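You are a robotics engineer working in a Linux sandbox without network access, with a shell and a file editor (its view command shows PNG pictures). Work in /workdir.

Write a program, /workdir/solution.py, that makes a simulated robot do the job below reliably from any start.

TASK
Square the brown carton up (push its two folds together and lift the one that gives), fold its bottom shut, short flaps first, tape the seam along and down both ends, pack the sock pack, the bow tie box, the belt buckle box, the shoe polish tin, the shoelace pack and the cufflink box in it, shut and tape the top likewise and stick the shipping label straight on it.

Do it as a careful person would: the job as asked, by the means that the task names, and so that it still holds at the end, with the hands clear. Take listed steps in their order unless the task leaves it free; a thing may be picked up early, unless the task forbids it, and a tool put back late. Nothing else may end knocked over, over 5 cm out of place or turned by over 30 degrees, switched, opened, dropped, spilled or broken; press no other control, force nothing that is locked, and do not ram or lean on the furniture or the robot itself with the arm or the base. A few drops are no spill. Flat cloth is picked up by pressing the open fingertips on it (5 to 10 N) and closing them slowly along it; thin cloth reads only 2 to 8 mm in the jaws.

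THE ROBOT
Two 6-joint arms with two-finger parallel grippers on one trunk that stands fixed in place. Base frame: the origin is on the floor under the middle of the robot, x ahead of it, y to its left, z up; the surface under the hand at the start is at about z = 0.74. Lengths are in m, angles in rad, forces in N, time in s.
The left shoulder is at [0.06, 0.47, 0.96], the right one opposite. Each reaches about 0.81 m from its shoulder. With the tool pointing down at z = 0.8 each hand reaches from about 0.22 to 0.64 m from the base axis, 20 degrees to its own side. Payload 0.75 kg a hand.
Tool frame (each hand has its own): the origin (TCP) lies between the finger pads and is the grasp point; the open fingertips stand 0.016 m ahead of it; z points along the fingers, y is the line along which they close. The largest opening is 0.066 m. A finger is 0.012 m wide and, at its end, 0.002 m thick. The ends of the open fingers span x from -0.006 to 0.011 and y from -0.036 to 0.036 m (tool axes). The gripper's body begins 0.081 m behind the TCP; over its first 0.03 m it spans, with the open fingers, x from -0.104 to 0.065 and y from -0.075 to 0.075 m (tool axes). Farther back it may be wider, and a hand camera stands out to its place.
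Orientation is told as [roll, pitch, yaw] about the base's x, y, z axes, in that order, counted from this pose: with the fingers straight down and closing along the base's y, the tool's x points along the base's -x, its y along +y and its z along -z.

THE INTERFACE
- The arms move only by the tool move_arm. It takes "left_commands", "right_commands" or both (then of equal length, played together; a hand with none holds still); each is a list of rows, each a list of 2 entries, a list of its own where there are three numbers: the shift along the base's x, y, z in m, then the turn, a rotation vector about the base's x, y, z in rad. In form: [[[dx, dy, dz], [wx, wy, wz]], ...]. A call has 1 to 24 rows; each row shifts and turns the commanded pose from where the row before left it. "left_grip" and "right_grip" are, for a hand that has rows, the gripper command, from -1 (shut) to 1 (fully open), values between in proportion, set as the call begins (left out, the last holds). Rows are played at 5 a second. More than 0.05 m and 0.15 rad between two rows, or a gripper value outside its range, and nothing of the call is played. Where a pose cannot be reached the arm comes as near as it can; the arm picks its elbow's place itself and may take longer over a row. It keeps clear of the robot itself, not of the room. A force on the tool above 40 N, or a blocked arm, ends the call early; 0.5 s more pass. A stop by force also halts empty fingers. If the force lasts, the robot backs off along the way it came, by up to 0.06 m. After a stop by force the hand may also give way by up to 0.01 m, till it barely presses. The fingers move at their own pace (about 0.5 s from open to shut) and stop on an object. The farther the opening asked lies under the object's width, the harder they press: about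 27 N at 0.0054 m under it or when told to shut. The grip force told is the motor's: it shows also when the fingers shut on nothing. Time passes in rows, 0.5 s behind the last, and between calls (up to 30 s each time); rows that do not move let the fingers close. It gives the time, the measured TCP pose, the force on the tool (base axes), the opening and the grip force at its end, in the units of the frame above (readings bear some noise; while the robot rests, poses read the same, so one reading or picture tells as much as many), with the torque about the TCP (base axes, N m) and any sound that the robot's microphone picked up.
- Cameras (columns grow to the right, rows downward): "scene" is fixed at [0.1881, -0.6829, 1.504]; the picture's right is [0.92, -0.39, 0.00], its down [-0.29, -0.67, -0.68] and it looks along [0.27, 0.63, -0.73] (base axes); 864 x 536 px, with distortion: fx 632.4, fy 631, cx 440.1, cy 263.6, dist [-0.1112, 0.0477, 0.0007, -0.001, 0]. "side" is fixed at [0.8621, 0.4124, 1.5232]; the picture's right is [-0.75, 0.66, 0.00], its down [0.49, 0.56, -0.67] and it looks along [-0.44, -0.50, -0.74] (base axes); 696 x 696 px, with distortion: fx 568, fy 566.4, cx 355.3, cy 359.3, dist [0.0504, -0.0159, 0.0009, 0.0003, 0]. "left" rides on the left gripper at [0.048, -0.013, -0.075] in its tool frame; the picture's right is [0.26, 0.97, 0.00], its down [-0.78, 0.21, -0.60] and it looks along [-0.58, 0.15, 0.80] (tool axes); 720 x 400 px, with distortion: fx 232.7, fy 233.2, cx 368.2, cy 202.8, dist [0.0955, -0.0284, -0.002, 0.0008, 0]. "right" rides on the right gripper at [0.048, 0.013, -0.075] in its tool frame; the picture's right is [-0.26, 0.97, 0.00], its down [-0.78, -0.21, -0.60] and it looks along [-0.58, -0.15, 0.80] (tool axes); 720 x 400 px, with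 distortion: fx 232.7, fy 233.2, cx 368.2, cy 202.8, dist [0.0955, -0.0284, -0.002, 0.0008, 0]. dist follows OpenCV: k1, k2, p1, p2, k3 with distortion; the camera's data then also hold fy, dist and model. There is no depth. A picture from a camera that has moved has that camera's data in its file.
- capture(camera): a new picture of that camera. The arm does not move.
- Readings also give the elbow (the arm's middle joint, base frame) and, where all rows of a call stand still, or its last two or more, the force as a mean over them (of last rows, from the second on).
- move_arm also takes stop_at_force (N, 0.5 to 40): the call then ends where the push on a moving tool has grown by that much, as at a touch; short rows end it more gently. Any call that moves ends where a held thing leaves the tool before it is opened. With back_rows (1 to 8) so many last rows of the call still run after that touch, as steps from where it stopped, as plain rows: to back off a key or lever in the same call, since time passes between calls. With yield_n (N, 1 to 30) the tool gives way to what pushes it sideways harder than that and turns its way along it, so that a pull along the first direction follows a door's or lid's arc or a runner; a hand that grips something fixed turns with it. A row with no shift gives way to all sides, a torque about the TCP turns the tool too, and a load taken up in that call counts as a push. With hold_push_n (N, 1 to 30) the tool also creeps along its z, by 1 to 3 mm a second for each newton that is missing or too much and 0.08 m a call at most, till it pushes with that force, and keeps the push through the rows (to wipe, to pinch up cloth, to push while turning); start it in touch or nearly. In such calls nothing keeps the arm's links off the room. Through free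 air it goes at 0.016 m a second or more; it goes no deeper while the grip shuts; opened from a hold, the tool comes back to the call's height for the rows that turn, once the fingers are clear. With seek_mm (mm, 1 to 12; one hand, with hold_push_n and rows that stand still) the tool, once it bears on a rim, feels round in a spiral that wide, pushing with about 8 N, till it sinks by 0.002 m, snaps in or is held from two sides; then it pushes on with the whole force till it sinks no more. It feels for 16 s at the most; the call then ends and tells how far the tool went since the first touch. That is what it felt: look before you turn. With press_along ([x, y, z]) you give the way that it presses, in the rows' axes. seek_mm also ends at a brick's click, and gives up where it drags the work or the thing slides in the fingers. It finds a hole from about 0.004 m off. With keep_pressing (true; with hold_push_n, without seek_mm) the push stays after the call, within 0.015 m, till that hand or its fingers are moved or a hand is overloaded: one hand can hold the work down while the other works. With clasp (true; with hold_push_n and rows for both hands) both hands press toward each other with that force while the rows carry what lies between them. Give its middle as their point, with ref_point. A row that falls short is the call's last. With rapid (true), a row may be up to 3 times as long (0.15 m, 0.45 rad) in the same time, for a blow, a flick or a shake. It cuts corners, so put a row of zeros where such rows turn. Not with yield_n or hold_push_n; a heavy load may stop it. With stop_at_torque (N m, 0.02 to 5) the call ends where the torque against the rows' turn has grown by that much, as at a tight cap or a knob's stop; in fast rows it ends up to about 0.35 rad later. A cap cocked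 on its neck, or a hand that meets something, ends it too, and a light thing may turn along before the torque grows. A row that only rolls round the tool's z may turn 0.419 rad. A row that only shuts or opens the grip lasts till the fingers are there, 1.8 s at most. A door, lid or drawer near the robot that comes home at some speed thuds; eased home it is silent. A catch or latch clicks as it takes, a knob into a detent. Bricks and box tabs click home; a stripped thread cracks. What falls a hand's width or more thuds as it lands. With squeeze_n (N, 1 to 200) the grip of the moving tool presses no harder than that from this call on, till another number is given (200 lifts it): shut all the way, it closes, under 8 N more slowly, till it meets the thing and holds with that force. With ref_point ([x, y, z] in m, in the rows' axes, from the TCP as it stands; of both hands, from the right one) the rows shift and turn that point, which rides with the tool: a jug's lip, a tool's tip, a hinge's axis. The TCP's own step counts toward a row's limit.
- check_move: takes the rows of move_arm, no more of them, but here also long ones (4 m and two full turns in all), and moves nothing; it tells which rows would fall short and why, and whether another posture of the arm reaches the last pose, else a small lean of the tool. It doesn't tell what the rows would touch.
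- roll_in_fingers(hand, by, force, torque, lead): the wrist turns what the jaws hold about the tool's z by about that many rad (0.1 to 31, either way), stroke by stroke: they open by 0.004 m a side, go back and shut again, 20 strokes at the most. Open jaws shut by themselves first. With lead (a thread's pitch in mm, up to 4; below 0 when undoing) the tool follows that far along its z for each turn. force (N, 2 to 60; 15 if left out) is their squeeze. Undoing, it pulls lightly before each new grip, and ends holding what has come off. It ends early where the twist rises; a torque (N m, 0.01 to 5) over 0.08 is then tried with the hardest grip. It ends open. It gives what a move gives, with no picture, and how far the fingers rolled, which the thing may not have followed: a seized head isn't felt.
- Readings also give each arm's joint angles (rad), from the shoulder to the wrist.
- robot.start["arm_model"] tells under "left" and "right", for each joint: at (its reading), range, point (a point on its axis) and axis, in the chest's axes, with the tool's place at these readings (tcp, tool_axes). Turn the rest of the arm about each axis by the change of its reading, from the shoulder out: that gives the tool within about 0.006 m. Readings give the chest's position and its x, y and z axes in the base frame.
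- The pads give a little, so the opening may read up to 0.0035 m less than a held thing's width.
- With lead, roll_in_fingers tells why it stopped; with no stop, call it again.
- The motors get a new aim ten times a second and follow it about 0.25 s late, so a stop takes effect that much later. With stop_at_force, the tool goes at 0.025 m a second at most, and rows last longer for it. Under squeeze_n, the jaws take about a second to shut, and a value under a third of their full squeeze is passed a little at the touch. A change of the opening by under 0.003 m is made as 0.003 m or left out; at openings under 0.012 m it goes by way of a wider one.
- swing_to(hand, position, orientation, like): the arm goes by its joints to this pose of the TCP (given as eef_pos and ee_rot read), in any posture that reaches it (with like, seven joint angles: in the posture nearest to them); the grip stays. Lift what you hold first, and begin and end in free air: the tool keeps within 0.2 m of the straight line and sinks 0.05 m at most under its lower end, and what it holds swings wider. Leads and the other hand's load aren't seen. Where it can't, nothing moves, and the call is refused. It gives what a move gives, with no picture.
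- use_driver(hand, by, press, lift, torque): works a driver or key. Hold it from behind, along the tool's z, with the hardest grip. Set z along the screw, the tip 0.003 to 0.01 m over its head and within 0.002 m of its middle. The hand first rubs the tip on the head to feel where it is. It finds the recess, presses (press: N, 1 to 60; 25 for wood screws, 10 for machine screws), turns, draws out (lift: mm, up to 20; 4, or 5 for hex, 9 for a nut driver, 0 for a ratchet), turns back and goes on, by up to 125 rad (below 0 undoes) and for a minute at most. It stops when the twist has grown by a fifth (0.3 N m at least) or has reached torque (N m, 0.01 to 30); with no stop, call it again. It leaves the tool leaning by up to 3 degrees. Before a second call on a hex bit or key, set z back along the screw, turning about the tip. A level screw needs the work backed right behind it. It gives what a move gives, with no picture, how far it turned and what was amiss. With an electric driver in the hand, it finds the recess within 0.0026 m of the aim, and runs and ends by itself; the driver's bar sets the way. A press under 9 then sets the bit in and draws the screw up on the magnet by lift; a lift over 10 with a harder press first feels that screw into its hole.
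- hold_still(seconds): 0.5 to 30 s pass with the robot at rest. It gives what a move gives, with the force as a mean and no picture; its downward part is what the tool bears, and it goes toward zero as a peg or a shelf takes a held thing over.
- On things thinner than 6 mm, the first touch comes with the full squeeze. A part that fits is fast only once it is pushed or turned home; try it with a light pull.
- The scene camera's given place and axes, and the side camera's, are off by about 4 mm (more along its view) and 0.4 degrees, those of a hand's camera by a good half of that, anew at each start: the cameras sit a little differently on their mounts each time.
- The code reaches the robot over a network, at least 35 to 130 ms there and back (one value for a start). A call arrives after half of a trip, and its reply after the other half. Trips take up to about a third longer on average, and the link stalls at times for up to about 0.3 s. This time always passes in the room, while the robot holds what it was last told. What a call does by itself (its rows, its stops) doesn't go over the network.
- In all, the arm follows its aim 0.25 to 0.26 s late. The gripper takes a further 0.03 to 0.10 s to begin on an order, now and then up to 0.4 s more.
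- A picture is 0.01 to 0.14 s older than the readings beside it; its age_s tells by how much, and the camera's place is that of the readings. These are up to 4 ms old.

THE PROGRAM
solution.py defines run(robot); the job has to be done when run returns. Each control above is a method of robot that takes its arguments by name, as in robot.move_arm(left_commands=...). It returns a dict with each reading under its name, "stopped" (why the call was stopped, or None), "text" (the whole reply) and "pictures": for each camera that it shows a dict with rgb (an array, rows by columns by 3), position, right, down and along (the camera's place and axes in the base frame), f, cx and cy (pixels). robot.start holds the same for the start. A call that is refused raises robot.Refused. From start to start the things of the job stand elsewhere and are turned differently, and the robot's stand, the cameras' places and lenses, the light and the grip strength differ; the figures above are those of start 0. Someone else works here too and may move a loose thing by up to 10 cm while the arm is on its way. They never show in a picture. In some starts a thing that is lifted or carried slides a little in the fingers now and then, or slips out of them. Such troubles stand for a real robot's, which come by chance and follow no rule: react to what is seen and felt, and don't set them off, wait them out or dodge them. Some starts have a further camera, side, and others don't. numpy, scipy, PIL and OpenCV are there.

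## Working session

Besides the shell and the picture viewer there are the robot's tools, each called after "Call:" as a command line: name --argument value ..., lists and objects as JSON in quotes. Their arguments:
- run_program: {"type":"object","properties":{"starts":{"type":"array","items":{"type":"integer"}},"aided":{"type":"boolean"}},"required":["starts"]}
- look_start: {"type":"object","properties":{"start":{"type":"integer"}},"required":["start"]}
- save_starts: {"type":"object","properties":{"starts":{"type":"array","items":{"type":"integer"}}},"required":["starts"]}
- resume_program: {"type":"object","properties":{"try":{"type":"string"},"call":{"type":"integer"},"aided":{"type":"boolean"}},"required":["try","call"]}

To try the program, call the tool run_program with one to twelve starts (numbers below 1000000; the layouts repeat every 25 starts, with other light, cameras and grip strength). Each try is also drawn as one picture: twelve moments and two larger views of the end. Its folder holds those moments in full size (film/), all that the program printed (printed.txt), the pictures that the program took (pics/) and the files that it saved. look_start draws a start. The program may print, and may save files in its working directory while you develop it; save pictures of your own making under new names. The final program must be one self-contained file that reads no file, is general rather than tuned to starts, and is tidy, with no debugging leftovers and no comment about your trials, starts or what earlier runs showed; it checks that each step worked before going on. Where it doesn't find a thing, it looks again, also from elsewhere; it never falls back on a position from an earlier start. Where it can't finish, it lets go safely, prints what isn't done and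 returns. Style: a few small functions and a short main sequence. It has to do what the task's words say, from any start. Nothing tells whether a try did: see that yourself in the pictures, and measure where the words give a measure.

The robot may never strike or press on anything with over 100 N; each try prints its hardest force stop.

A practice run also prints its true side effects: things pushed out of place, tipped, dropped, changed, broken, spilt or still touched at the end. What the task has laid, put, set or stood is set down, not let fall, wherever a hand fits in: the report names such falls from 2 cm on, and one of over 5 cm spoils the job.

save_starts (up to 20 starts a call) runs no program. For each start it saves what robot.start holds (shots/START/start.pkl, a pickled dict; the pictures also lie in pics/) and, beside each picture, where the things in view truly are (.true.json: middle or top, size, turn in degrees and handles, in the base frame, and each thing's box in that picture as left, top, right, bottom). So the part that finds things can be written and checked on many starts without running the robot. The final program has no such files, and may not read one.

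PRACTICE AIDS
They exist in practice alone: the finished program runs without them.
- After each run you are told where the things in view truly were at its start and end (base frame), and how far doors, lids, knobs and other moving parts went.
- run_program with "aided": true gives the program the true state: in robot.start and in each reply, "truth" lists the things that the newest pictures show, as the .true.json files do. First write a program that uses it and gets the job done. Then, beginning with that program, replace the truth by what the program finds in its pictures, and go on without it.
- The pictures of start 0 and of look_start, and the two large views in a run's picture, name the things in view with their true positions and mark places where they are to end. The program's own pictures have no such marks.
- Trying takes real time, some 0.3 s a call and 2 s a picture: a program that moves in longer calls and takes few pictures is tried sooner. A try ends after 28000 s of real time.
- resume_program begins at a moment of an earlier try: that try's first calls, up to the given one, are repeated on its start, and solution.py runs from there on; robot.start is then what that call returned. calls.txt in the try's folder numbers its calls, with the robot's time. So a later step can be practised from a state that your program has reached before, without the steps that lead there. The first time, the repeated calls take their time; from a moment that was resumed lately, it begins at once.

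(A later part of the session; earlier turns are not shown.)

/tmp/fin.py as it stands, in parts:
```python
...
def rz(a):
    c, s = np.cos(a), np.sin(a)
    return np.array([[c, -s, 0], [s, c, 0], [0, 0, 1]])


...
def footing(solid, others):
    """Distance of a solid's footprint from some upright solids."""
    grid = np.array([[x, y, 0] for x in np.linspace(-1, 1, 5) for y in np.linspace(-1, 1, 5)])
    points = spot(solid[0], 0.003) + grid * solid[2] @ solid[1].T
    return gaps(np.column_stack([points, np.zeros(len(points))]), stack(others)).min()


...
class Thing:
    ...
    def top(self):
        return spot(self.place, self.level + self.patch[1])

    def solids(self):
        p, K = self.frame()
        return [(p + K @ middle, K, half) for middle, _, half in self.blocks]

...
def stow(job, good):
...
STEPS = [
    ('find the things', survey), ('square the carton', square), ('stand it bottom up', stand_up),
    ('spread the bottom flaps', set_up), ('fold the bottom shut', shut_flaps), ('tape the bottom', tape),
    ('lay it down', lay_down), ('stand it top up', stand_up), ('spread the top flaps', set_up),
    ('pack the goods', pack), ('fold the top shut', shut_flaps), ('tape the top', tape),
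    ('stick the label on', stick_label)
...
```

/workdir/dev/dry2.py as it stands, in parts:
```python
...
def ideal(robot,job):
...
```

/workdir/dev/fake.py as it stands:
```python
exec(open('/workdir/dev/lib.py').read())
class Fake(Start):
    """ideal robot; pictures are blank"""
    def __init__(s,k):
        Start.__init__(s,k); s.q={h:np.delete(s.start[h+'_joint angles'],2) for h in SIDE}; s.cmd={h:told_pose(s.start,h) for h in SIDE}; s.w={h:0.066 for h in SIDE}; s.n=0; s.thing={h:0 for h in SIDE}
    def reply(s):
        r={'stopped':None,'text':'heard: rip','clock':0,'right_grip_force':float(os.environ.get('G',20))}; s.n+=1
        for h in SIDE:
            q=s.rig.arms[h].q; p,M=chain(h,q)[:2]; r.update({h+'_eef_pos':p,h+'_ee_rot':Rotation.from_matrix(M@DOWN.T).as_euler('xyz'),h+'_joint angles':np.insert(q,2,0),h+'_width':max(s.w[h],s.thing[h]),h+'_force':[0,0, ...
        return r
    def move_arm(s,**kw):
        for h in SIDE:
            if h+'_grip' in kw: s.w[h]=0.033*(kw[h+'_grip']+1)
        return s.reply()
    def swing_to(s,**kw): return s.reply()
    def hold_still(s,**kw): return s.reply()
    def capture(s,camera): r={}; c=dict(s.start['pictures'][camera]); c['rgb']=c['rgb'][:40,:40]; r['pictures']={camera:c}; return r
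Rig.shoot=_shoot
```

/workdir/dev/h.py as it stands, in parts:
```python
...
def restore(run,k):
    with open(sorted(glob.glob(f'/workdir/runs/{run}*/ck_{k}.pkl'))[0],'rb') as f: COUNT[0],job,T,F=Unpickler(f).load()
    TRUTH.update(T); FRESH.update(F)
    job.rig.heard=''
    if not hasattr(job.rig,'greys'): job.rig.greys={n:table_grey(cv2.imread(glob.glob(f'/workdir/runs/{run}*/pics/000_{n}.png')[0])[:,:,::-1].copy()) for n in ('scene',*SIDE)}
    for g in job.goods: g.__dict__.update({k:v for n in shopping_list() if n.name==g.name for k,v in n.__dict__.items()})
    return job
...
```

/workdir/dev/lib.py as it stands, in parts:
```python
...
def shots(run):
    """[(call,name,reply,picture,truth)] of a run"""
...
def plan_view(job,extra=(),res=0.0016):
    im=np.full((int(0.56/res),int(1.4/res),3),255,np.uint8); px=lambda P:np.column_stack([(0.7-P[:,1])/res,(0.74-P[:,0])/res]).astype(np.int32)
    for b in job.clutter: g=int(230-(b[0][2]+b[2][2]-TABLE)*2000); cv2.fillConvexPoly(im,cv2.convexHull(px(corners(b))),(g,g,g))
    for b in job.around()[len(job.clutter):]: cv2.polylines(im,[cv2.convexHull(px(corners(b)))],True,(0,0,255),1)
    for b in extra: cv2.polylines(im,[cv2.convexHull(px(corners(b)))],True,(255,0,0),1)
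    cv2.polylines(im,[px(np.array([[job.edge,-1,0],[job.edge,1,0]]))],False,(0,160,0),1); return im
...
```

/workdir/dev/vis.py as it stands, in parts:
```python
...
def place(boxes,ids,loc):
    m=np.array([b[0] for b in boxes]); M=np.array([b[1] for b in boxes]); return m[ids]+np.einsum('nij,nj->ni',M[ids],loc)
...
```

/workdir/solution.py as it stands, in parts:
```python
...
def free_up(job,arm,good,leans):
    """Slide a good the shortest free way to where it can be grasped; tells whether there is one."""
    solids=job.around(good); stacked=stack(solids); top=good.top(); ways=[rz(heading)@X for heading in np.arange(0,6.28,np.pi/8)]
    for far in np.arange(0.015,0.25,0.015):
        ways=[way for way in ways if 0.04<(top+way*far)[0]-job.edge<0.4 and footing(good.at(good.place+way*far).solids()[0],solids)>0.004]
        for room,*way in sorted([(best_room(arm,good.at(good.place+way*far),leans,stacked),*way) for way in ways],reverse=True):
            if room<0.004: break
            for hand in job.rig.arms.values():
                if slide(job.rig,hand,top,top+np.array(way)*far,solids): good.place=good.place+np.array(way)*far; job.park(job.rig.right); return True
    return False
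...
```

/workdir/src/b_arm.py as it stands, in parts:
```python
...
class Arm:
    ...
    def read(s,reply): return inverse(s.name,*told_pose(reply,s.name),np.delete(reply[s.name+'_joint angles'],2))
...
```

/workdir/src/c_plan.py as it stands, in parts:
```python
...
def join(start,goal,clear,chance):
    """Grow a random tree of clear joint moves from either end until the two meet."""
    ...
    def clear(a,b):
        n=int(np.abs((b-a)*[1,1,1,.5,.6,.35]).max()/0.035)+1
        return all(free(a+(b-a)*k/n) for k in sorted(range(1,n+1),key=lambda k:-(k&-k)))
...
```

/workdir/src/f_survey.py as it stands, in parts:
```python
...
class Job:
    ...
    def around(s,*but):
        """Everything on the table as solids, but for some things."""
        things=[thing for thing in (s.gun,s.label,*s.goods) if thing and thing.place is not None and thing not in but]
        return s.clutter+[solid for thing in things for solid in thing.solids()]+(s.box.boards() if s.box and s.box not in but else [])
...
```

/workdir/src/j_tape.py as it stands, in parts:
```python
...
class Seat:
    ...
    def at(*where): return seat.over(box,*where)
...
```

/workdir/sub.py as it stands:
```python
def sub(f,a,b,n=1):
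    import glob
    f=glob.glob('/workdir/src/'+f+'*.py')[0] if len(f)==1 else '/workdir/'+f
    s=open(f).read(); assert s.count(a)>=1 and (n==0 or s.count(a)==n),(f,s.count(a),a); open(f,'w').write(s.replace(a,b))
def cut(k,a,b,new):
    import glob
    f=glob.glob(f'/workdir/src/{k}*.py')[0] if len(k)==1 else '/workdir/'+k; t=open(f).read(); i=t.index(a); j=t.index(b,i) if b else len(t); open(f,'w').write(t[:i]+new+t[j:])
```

View /workdir/v/m.png

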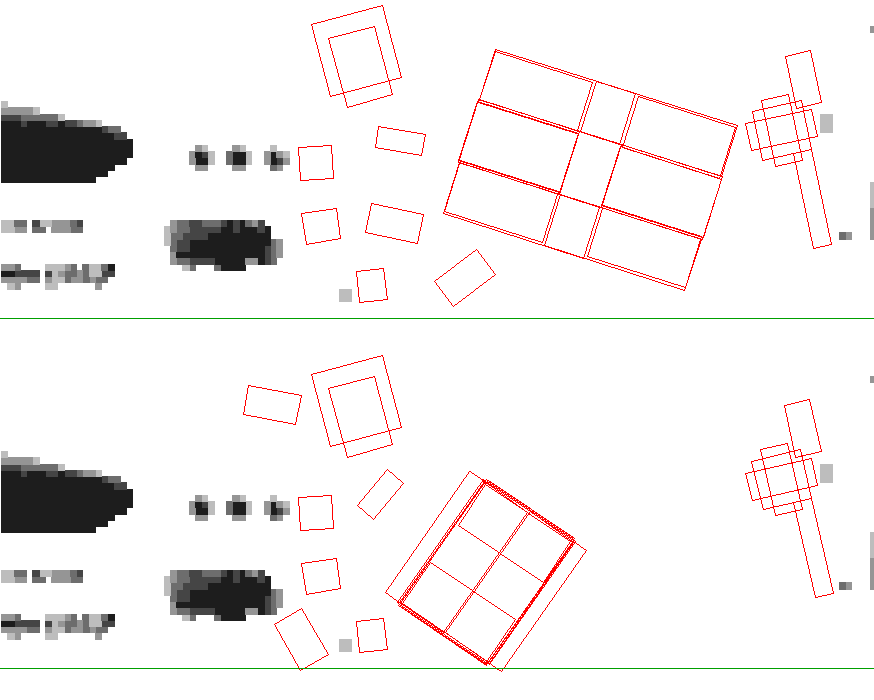

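```bash
cd /workdir && awk '$1>=630 && $1<=644 || /^ +(!!)/ && f {print; f=1} $1>644 && $1<700 {exit}' runs/091_start104/log.txt | cut -c1-200; cat > /tmp/b.py <<'E'
exec(open('/workdir/dev/lib.py').read())
for s in shots('091_start104'):
    if 628<s[0]<646: print(s[0],s[1],[(t['centre'],t.get('yaw')) for t in s[5] if t['name']=='bow tie box'])
E
python3 /tmp/b.py; cat dev/dry3.py
```

```text
630 m l at [0.144 0.76  1.03 ] err [ 0 -3 -2] rot [13  2 -3] push [0. 0. 0.] w 0.0638 q [-1.3  -0.61  2.37 -0.01  0.68  0.  ] F [-0.1, 0.9, 1.4]
631 m l at [0.564 0.513 0.957] err [ -5 266  91] rot [ 16 -35 963] push [0. 0. 0.] w 0.0638 q [-0.16  0.37  1.45  0.24  1.08 -1.19] F [-11.1, -2.1, -2.2]
632 m l at [0.569 0.246 0.868] err [-1 -1  2] rot [-10   2   1] push [0. 0. 0.] w 0.0638 q [ 0.31  0.77  1.07  0.33  1.25 -1.68] F [-14.4, 4.2, -0.4]
633 m l at [0.597 0.29  0.852] err [2 4 3] rot [-9  5  8] push [0. 0. 0.] w 0.0638 q [ 0.2   0.9   0.91  0.4   1.37 -1.74] F [-15.5, 3.6, 0.5]
634 capture left
635 capture scene
636 m l at [0.586 0.25  0.798] err [0 0 1] rot [-12  10   4] push [0. 0. 0.] w 0.0638 q [ 0.27  0.97  0.94  0.42  1.24 -1.73] F [0.8, 0.4, 1.4]
637 m l at [0.586 0.25  0.793] err [-1  1 -4] rot [17 -5 -2] push [0. 0. 0.] w 0.0638 q [ 0.28  0.97  0.96  0.39  1.22 -1.73] F [17.8, -4.7, -4.0]
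638 m l at [0.586 0.249 0.798] err [-1 -1  0] rot [-1 -2 -5] push [0. 0. 0.] w 0.0638 q [ 0.28  0.97  0.95  0.4   1.23 -1.74] F [0.4, -0.4, -5.3]
639 m l at [0.588 0.248 0.786] err [ 1 -2  5] rot [-12  -9  -7] push [0. 0. 0.] w 0.0638 q [ 0.27  0.99  0.95  0.42  1.21 -1.76] F [-2.9, 0.5, 2.9]
640 m l at [0.592 0.247 0.785] err [ 5 -3 17] rot [-16 -20  -5] push [0. 0. 0.] w 0.0631 q [ 0.27  1.    0.93  0.42  1.2  -1.76] F [-13.9, 4.8, 14.3]
641 m l at [0.593 0.246 0.785] err [ 6 -3 17] rot [-22 -23   1] push [0. 0. 0.] w 0.0635 q [ 0.27  1.    0.93  0.43  1.19 -1.76] F [-3.6, 0.8, 12.1]
642 m l at [0.596 0.287 0.851] err [1 2 1] rot [-10   6   1] push [0. 0. 0.] w 0.0638 q [ 0.2   0.9   0.9   0.4   1.37 -1.75] F [2.3, -1.1, -4.4]
643 capture left
644 capture scene
629 scene [([0.588, 0.246, 0.753], -103.0)]
634 left [([0.588, 0.246, 0.753], -103.0)]
635 scene [([0.588, 0.246, 0.753], -103.0)]
643 left [([0.653, 0.262, 0.753], -103.0)]
644 scene [([0.653, 0.262, 0.753], -103.0)]
"""ideal robot from real surveys: dry3.py RUN..."""
import sys; ARGS=sys.argv[1:]; sys.argv=sys.argv[:1]; __name__='x'; exec(open('/workdir/dev/dry2.py').read())
fp1=free_place
def free_place(job,arm,good,zone,lean):
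    t=fp1(job,arm,good,zone,lean); INFO.append('none' if not t else f"{good.name[:5]}@{t.place[0]:.2f},{t.place[1]:.2f}{'^'*(t.level>0)}:{1000*grasp_room(arm,t,0,LEAN,stack(job.around(good))):.0f}"); return t
po=pass_over
def pass_over(*a): out=po(*a); INFO.append(f'pass:{out}'); return out
for run in ARGS:
    k=int(run.split('start')[1])%25; job=restore(run,1); robot=Fake(k); job.rig.robot=robot; robot.rig=job.rig; ideal(robot,job); NOTES.clear(); INFO=[]; out='ok'; t=time.time()
    before=[s for g in job.goods for s in g.solids()]+job.box.boards()[:3]
    for n,(name,step) in list(enumerate(STEPS))[1:int(os.environ.get('LAST',99))+1]:
        try: step(job)
        except Trouble as e: out=f'{n} {e} @'+'>'.join(f.name for f in traceback.extract_tb(e.__traceback__)[1:6]); break
    im=plan_view(job,before,0.0012); cv2.imwrite(f'/tmp/off/plan{k}.png',im[:,100:900])
    print(k,run,out,'drag',NOTES.count('drag'),'slides',sum(n.startswith('slide') for n in NOTES),*INFO,f'{time.time()-t:.0f}s',flush=True)
```

```bash
cd /workdir && cat dev/dry2.py; ls runs | grep -E '^0(8[3-9]|9)' | tr '\n' ' '; cat src/e_things.py | sed -n '/^class Good/,$p'
```

```text
"""whole job with an ideal robot and perfect sight on the layouts given"""
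exec(open('/workdir/dev/fake.py').read())
import warnings
THINGS=pickle.load(open('/workdir/dev/guns.pkl','rb'))
def setup(k):
    robot=Fake(k); job=Job(robot); robot.rig=job.rig; T=truth0(k); c=T['brown carton']; h=rad(c['yaw']+90); job.box=Carton([*(np.array(c['centre'])-rz(h)@Y*0.085)[:2],h]); job.box.corner=FLAT
    job.gun,job.label,job.goods=Gun(),Label(),shopping_list(); o,yaw=THINGS[k][:2]; job.gun.place=np.r_[(np.array(o)-rz(yaw)@Gun.roller)[:2],yaw]
    t=T['shipping label']; job.label.place=np.r_[t['centre'][:2],rad(t['yaw']+90)]
    for g in job.goods: t=T[g.name]; g.place=np.r_[t['centre'][:2],rad(t['yaw'])]
    sail=min((t['centre'] for f in glob.glob(f'shots/{k}/pics/*.true.json') for t in json.load(open(f))['things'] if t['name']=='small sail'),key=lambda c:c[1],default=(0.355,max(g.place[1] for g in job.goods)+0.13)); o=np.array([sail[0]-.355,sail[1]-.381,0]); job.edge=0.235+o[0]
    job.clutter=[block(np.array(a)+o,np.array(b)+o) for a,b in [([.32,.35,.74],[.39,.52,.81]),([.475,.34,.74],[.505,.49,.83]),([.45,.58,.74],[.58,1,.85]),([.29,.61,.74],[.39,1,.78])]]
    return robot,job
class Blank:
    def __init__(s,name): s.name=name
def ideal(robot,job):
    global measure_seat,holding,slide,tape_gaps,label_skew
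    tape_gaps=lambda *a:0; label_skew=lambda job:0
    Rig.shoot=lambda s,name:Blank(name); Carton.find=lambda s,*a:1; Thing.find=lambda s,*a:True; measure_seat=lambda rig:Seat(rig.right,(float(os.environ.get('SLIP',0.26)),-0.005,0)).load(); holding=lambda *a:True
    def width(s,arm):
        f=sys._getframe(1); names=[f.f_code.co_name,f.f_back.f_code.co_name]
        if names[0]=='lay_tape': robot.pry=0
        if names[0]=='feel_wall': robot.pry+=0.00006 if robot.pry<0.00025 else 0.00017
        if names[0] in ('lay_tape','roll_up','roll_down','feel_wall'): return 0.02+robot.pry
        return 0.02 if 'take_gun' in names else 0.002
    Rig.width=width
    def slide2(rig,arm,start,goal,solids):
        ok=slide0(rig,arm,start,goal,solids); drag=sys._getframe(1).f_code.co_name=='make_room'; ok and NOTES.append('drag' if drag else 'slide'+arm.name[0])
        if ok and drag:
            b=job.box; c=spot(b.place,0.011); e=start-c; other=c-e; u=unit(goal-other); b.place=np.r_[(goal-u*0.135)[:2]-(goal-start)[:2]/2,wrap(np.arctan2(-u[0],u[1]),np.pi)]
        return ok
    slide=slide2
slide0=slide; NOTES=[]; fp0=free_place
def free_place(*a): NOTES.append('aside'); return fp0(*a)
if __name__=='__main__':
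    last=int(os.environ.get('LAST',99))
    for k in map(int,sys.argv[1:] or range(25)):
        robot,job=setup(k); ideal(robot,job); NOTES.clear(); t=time.time(); out='ok'; job.park()
        for n,(name,step) in list(enumerate(STEPS))[1:last+1]:
            try: step(job)
            except Trouble as e: out=f'{n} {name}: {e} @'+'>'.join(f.name for f in traceback.extract_tb(e.__traceback__)[1:5]); break
        if out!='ok': cv2.imwrite(f'/tmp/off/plan{k}.png',plan_view(job,[area(BENCH,[-0.11,-0.145],[0.11,0.145])]))
        print(k,out,{n:NOTES.count(n) for n in set(NOTES)},robot.n,f'{time.time()-t:.0f}s',flush=True)
083_start51 083_start52 083_start53 083_start54 083_start55 083_start56 083_start57 083_start59 083_start62 083_start63 084_start59 085_start83 085_start85 085_start89 085_start90 085_start91 085_start92 085_start93 085_start95 085_start96 085_start97 085_start98 085_start99 086_start101 086_start52 086_start53 086_start56 086_start57 086_start59 086_start62 086_start63 086_start92 086_start93 086_start95 086_start98 087_start200 087_start201 087_start209 088_start59 089_start201 090_start201 091_start104 091_start105 091_start108 091_start109 091_start110 091_start111 091_start114 091_start115 091_start116 091_start119 091_start121 091_start126 class Good(Thing):
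    """One of the things to pack, with the stack (row) that it goes on and how far the hand tilts to get it there."""
    def __init__(s,name,paint,size,row,tilt):
        s.name=name; s.paint=paint; s.row=row; s.tilt=rad(tilt); s.round='tin' in name; s.lay(size)
    def lay(s,size):
        """Take the thing to lie with this length, width and height."""
        s.size=np.array(size); s.blocks=[(Z*size[2]/2,np.eye(3),s.size/2)]; s.patch=s.paint,size[2],size[0]*size[1]/8,0.012
        hull=drum(Z*size[2]/2,size[0]/2,size[2]/2) if s.round else corners(s.blocks[0])
        s.parts=[(s.paint,hull[1::2]*([0.75,0.52,1] if size[1]>size[2] else [0.6,0.2,1]) if s.paint==PRINT else hull,1)]
        s.headings=[0] if s.round else np.arange(0,3.1,0.26)
    def fit(s,views,allowed):
        place,share=super().fit(views,allowed); return s.by_outline(views,place) if s.paint==PRINT and share>0.2 else place,share
    def by_outline(s,views,place):
        """The place close by at which the top is brighter than what shows beside it, along most of its outline."""
        rim=np.array([np.roll([side,along],axis) for axis in (0,1) for side in (-1,1) for along in np.linspace(-0.85,0.85,8)])
        places=place+np.mgrid[-0.012:0.013:0.002,-0.012:0.013:0.002,0:3.14:0.06].reshape(3,-1).T; turned=np.exp(1j*places[:,2:]); score=0
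        def ring(out):
            xy=places[:,:2]@[[1],[1j]]+turned*((rim*s.size[:2]/2+out*np.trunc(rim))@[1,1j]); return np.column_stack([xy.real.ravel(),xy.imag.ravel(),np.full(xy.size,TABLE+s.level+s.size[2])])
        rings=ring(-0.0015),ring(0.0015)
        for view in sorted(views,key=lambda view:agreement([view],s.painted(place)))[-4:]:
            inside,outside=(view.sample(np.log(view.colour()[:,:,1]),points) for points in rings); score+=ramp(inside-outside,0,0.06).reshape(len(places),-1).sum(1)
        return places[np.argmax(score)]
    def has_tipped(s,width):
        """Whether the jaws have found it as wide as it should be high; if so, it is taken to lie on its side from now on."""
        tipped=abs(width-s.size[2])<0.004 and not s.round
        if tipped: s.lay(s.size[[0,2,1]])
        return tipped
def shopping_list():
    """The goods in the order in which they build two low stacks."""
    return [Good('bow tie box',(0,10,0.3,0.9,0.15,9),[0.085,0.048,0.026],-1,15),Good('sock pack',(186,12,0.22,0.9,0.15,9),[0.085,0.05,0.038],1,14),
            Good('shoelace pack',(47,6,0.42,1.1,0.3,9),[0.075,0.034,0.02],-1,11),Good('belt buckle box',PRINT,[0.056,0.05,0.024],1,8),
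            Good('cufflink box',(225,8,0.28,0.9,0.15,9),[0.05,0.044,0.03],-1,6),Good('shoe polish tin',(135,22,0.18,0.9,0.1,9),[0.053,0.053,0.022],1,5)]
```

```bash
cd /workdir && cat > /tmp/a.py <<'E'
exec(open('/workdir/sub.py').read())
sub('g',"""    for far in np.arange(0.015,0.25,0.015):
        ways=[way for way in ways if 0.04<(top+way*far)[0]-job.edge<0.4 and""","""    front,back=min(job.edge+0.04,top[0]),max(job.edge+0.4,top[0])
    for far in np.arange(0.015,0.25,0.015):
        ways=[way for way in ways if front<(top+way*far)[0]<back and""")
E
python3 /tmp/a.py
cat > dev/dry5.py <<'E'
"""a third party moves a good by up to 10 cm: dry5.py STEP N RUN..."""
import sys; ARGS=sys.argv[1:]; sys.argv=sys.argv[:1]; __name__='x'; exec(open('/workdir/dev/dry2.py').read())
po=pass_over
def pass_over(*a): out=po(*a); out and NOTES.append('pass'); return out
step=int(ARGS[0])
for run in ARGS[2:]:
  run,_,only=run.partition(':')
  for seed in ([int(only)] if only else range(int(ARGS[1]))):
    rng=np.random.default_rng([seed,int(run.split('start')[1])])
    k=int(run.split('start')[1])%25; job=restore(run,step); robot=Fake(k); job.rig.robot=robot; robot.rig=job.rig; ideal(robot,job); NOTES.clear(); out='ok'; t=time.time()
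    n=rng.integers(6); good=job.goods[n]
    if step==9: job.packed,job.goods=job.goods[:n],job.goods[n:]
    for _ in range(200):
        there=good.at(good.place+rz(rng.uniform(0,6.28))@X*rng.uniform(0.05,0.1),0)
        if job.edge+0.025<there.place[0]<0.72 and footing(there.solids()[0],job.around(good))>0.006: break
    else: continue
    good.place,good.level=there.place,0; p0=good.place.copy(); before=good.solids()
    try: stow(job,good) if step==9 else STEPS[step][1](job)
    except Trouble as e: out=f'{e} @'+'>'.join(f.name for f in traceback.extract_tb(e.__traceback__)[1:6]); cv2.imwrite(f'/tmp/off/fail{k}_{seed}.png',plan_view(job,before,0.0012)[:,100:900])
    print(f'{run}:{seed}',good.name,p0,out,*NOTES,f'{time.time()-t:.0f}s',flush=True)
E
./mk; (nohup python3 dev/dry5.py 9 12 091_start104 091_start105 091_start108 091_start109 091_start110 091_start111 091_start114 091_start116 091_start121 091_start126 086_start52 086_start53 086_start56 086_start57 086_start62 086_start63 086_start92 086_start93 086_start95 086_start98 085_start97 085_start99 085_start90 > /tmp/d5.txt 2>&1 &); sleep 100; cat /tmp/d5.txt
```

```text
091_start104:0 sock pack [0.257 0.267 0.518] ok 1s
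091_start104:1 belt buckle box [0.408 0.23  1.725] ok 1s
091_start104:2 cufflink box [0.334 0.174 0.114] ok 1s
091_start104:3 sock pack [0.257 0.291 0.518] ok 2s
091_start104:4 belt buckle box [0.398 0.096 1.725] ok slidel 2s
091_start104:6 belt buckle box [0.426 0.115 1.725] ok 1s
091_start104:7 sock pack [0.258 0.289 0.518] ok 2s
091_start104:8 shoelace pack [0.436 0.026 2.445] ok slidel 2s
091_start104:9 sock pack [0.257 0.287 0.518] ok 2s
091_start104:10 belt buckle box [0.384 0.132 1.725] ok 1s
091_start104:11 belt buckle box [0.422 0.251 1.725] ok 1s
091_start105:0 shoe polish tin [0.424 0.147 0.096] ok 1s
091_start105:1 sock pack [ 0.27   0.045 -1.94 ] ok slidel 3s
091_start105:2 sock pack [ 0.261  0.195 -1.94 ] ok 1s
091_start105:3 belt buckle box [0.568 0.342 2.189] ok 1s
091_start105:4 shoe polish tin [0.447 0.173 0.096] ok 1s
091_start105:5 sock pack [ 0.281  0.197 -1.94 ] ok 1s
091_start105:6 shoe polish tin [0.472 0.099 0.096] ok 1s
091_start105:7 shoe polish tin [0.427 0.134 0.096] ok 1s
091_start105:8 cufflink box [0.34  0.124 2.579] ok 1s
091_start105:9 shoe polish tin [0.455 0.092 0.096] ok 1s
091_start105:10 shoelace pack [ 0.557  0.339 -0.816] ok 1s
091_start105:11 bow tie box [0.418 0.174 1.72 ] ok 1s
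091_start108:0 shoe polish tin [0.416 0.194 0.04 ] ok 1s
091_start108:1 bow tie box [ 0.645  0.26  -1.646] ok 1s
091_start108:2 shoelace pack [0.494 0.036 2.858] ok slidel 2s
091_start108:3 belt buckle box [0.443 0.286 2.435] ok slidel slidel slidel 3s
091_start108:4 bow tie box [ 0.671  0.3   -1.646] ok slidel 1s
091_start108:5 shoe polish tin [0.484 0.117 0.04 ] ok 1s
091_start108:6 shoelace pack [0.428 0.094 2.858] ok 1s
091_start108:7 shoelace pack [0.424 0.074 2.858] ok slidel slidel 3s
091_start108:8 cufflink box [0.37  0.197 1.693] ok 1s
091_start108:9 bow tie box [ 0.629  0.277 -1.646] ok 1s
091_start108:10 shoe polish tin [0.423 0.189 0.04 ] ok 1s
091_start108:11 sock pack [0.352 0.132 1.211] ok aside 9s
091_start109:0 shoelace pack [0.473 0.31  0.066] ok 2s
091_start109:1 bow tie box [0.608 0.207 2.184] ok slidel 2s
091_start109:2 belt buckle box [0.367 0.315 4.018] ok slidel 2s
091_start109:3 shoelace pack [0.45  0.309 0.066] ok slidel 3s
091_start109:4 bow tie box [0.713 0.157 2.184] ok slidel aside 10s
091_start109:5 bow tie box [0.681 0.131 2.184] ok slidel 2s
091_start109:6 cufflink box [0.319 0.259 0.523] ok 3s
091_start109:7 bow tie box [0.659 0.129 2.184] ok slidel 1s
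091_start109:8 sock pack [0.475 0.354 1.901] ok slidel 2s
091_start109:9 sock pack [0.464 0.367 1.901] ok slidel 2s
091_start109:10 shoelace pack [0.458 0.321 0.066] ok 3s
091_start109:11 bow tie box [0.604 0.115 2.184] ok slidel 1s
091_start110:0 cufflink box [0.414 0.208 1.306] ok 1s
091_start110:1 shoe polish tin [0.528 0.221 0.036] ok 1s
091_start110:2 shoelace pack [0.687 0.278 2.328] ok 1s
091_start110:3 shoelace pack [0.675 0.319 2.328] ok 1s
091_start110:4 belt buckle box [0.421 0.171 0.242] ok 1s
091_start110:5 cufflink box [0.326 0.147 1.306] ok 1s
091_start110:6 bow tie box [0.55  0.096 2.884] ok 1s
091_start110:7 shoe polish tin [0.533 0.242 0.036] ok 1s
091_start110:8 sock pack [ 0.481  0.119 -2.16 ] ok 1s
```

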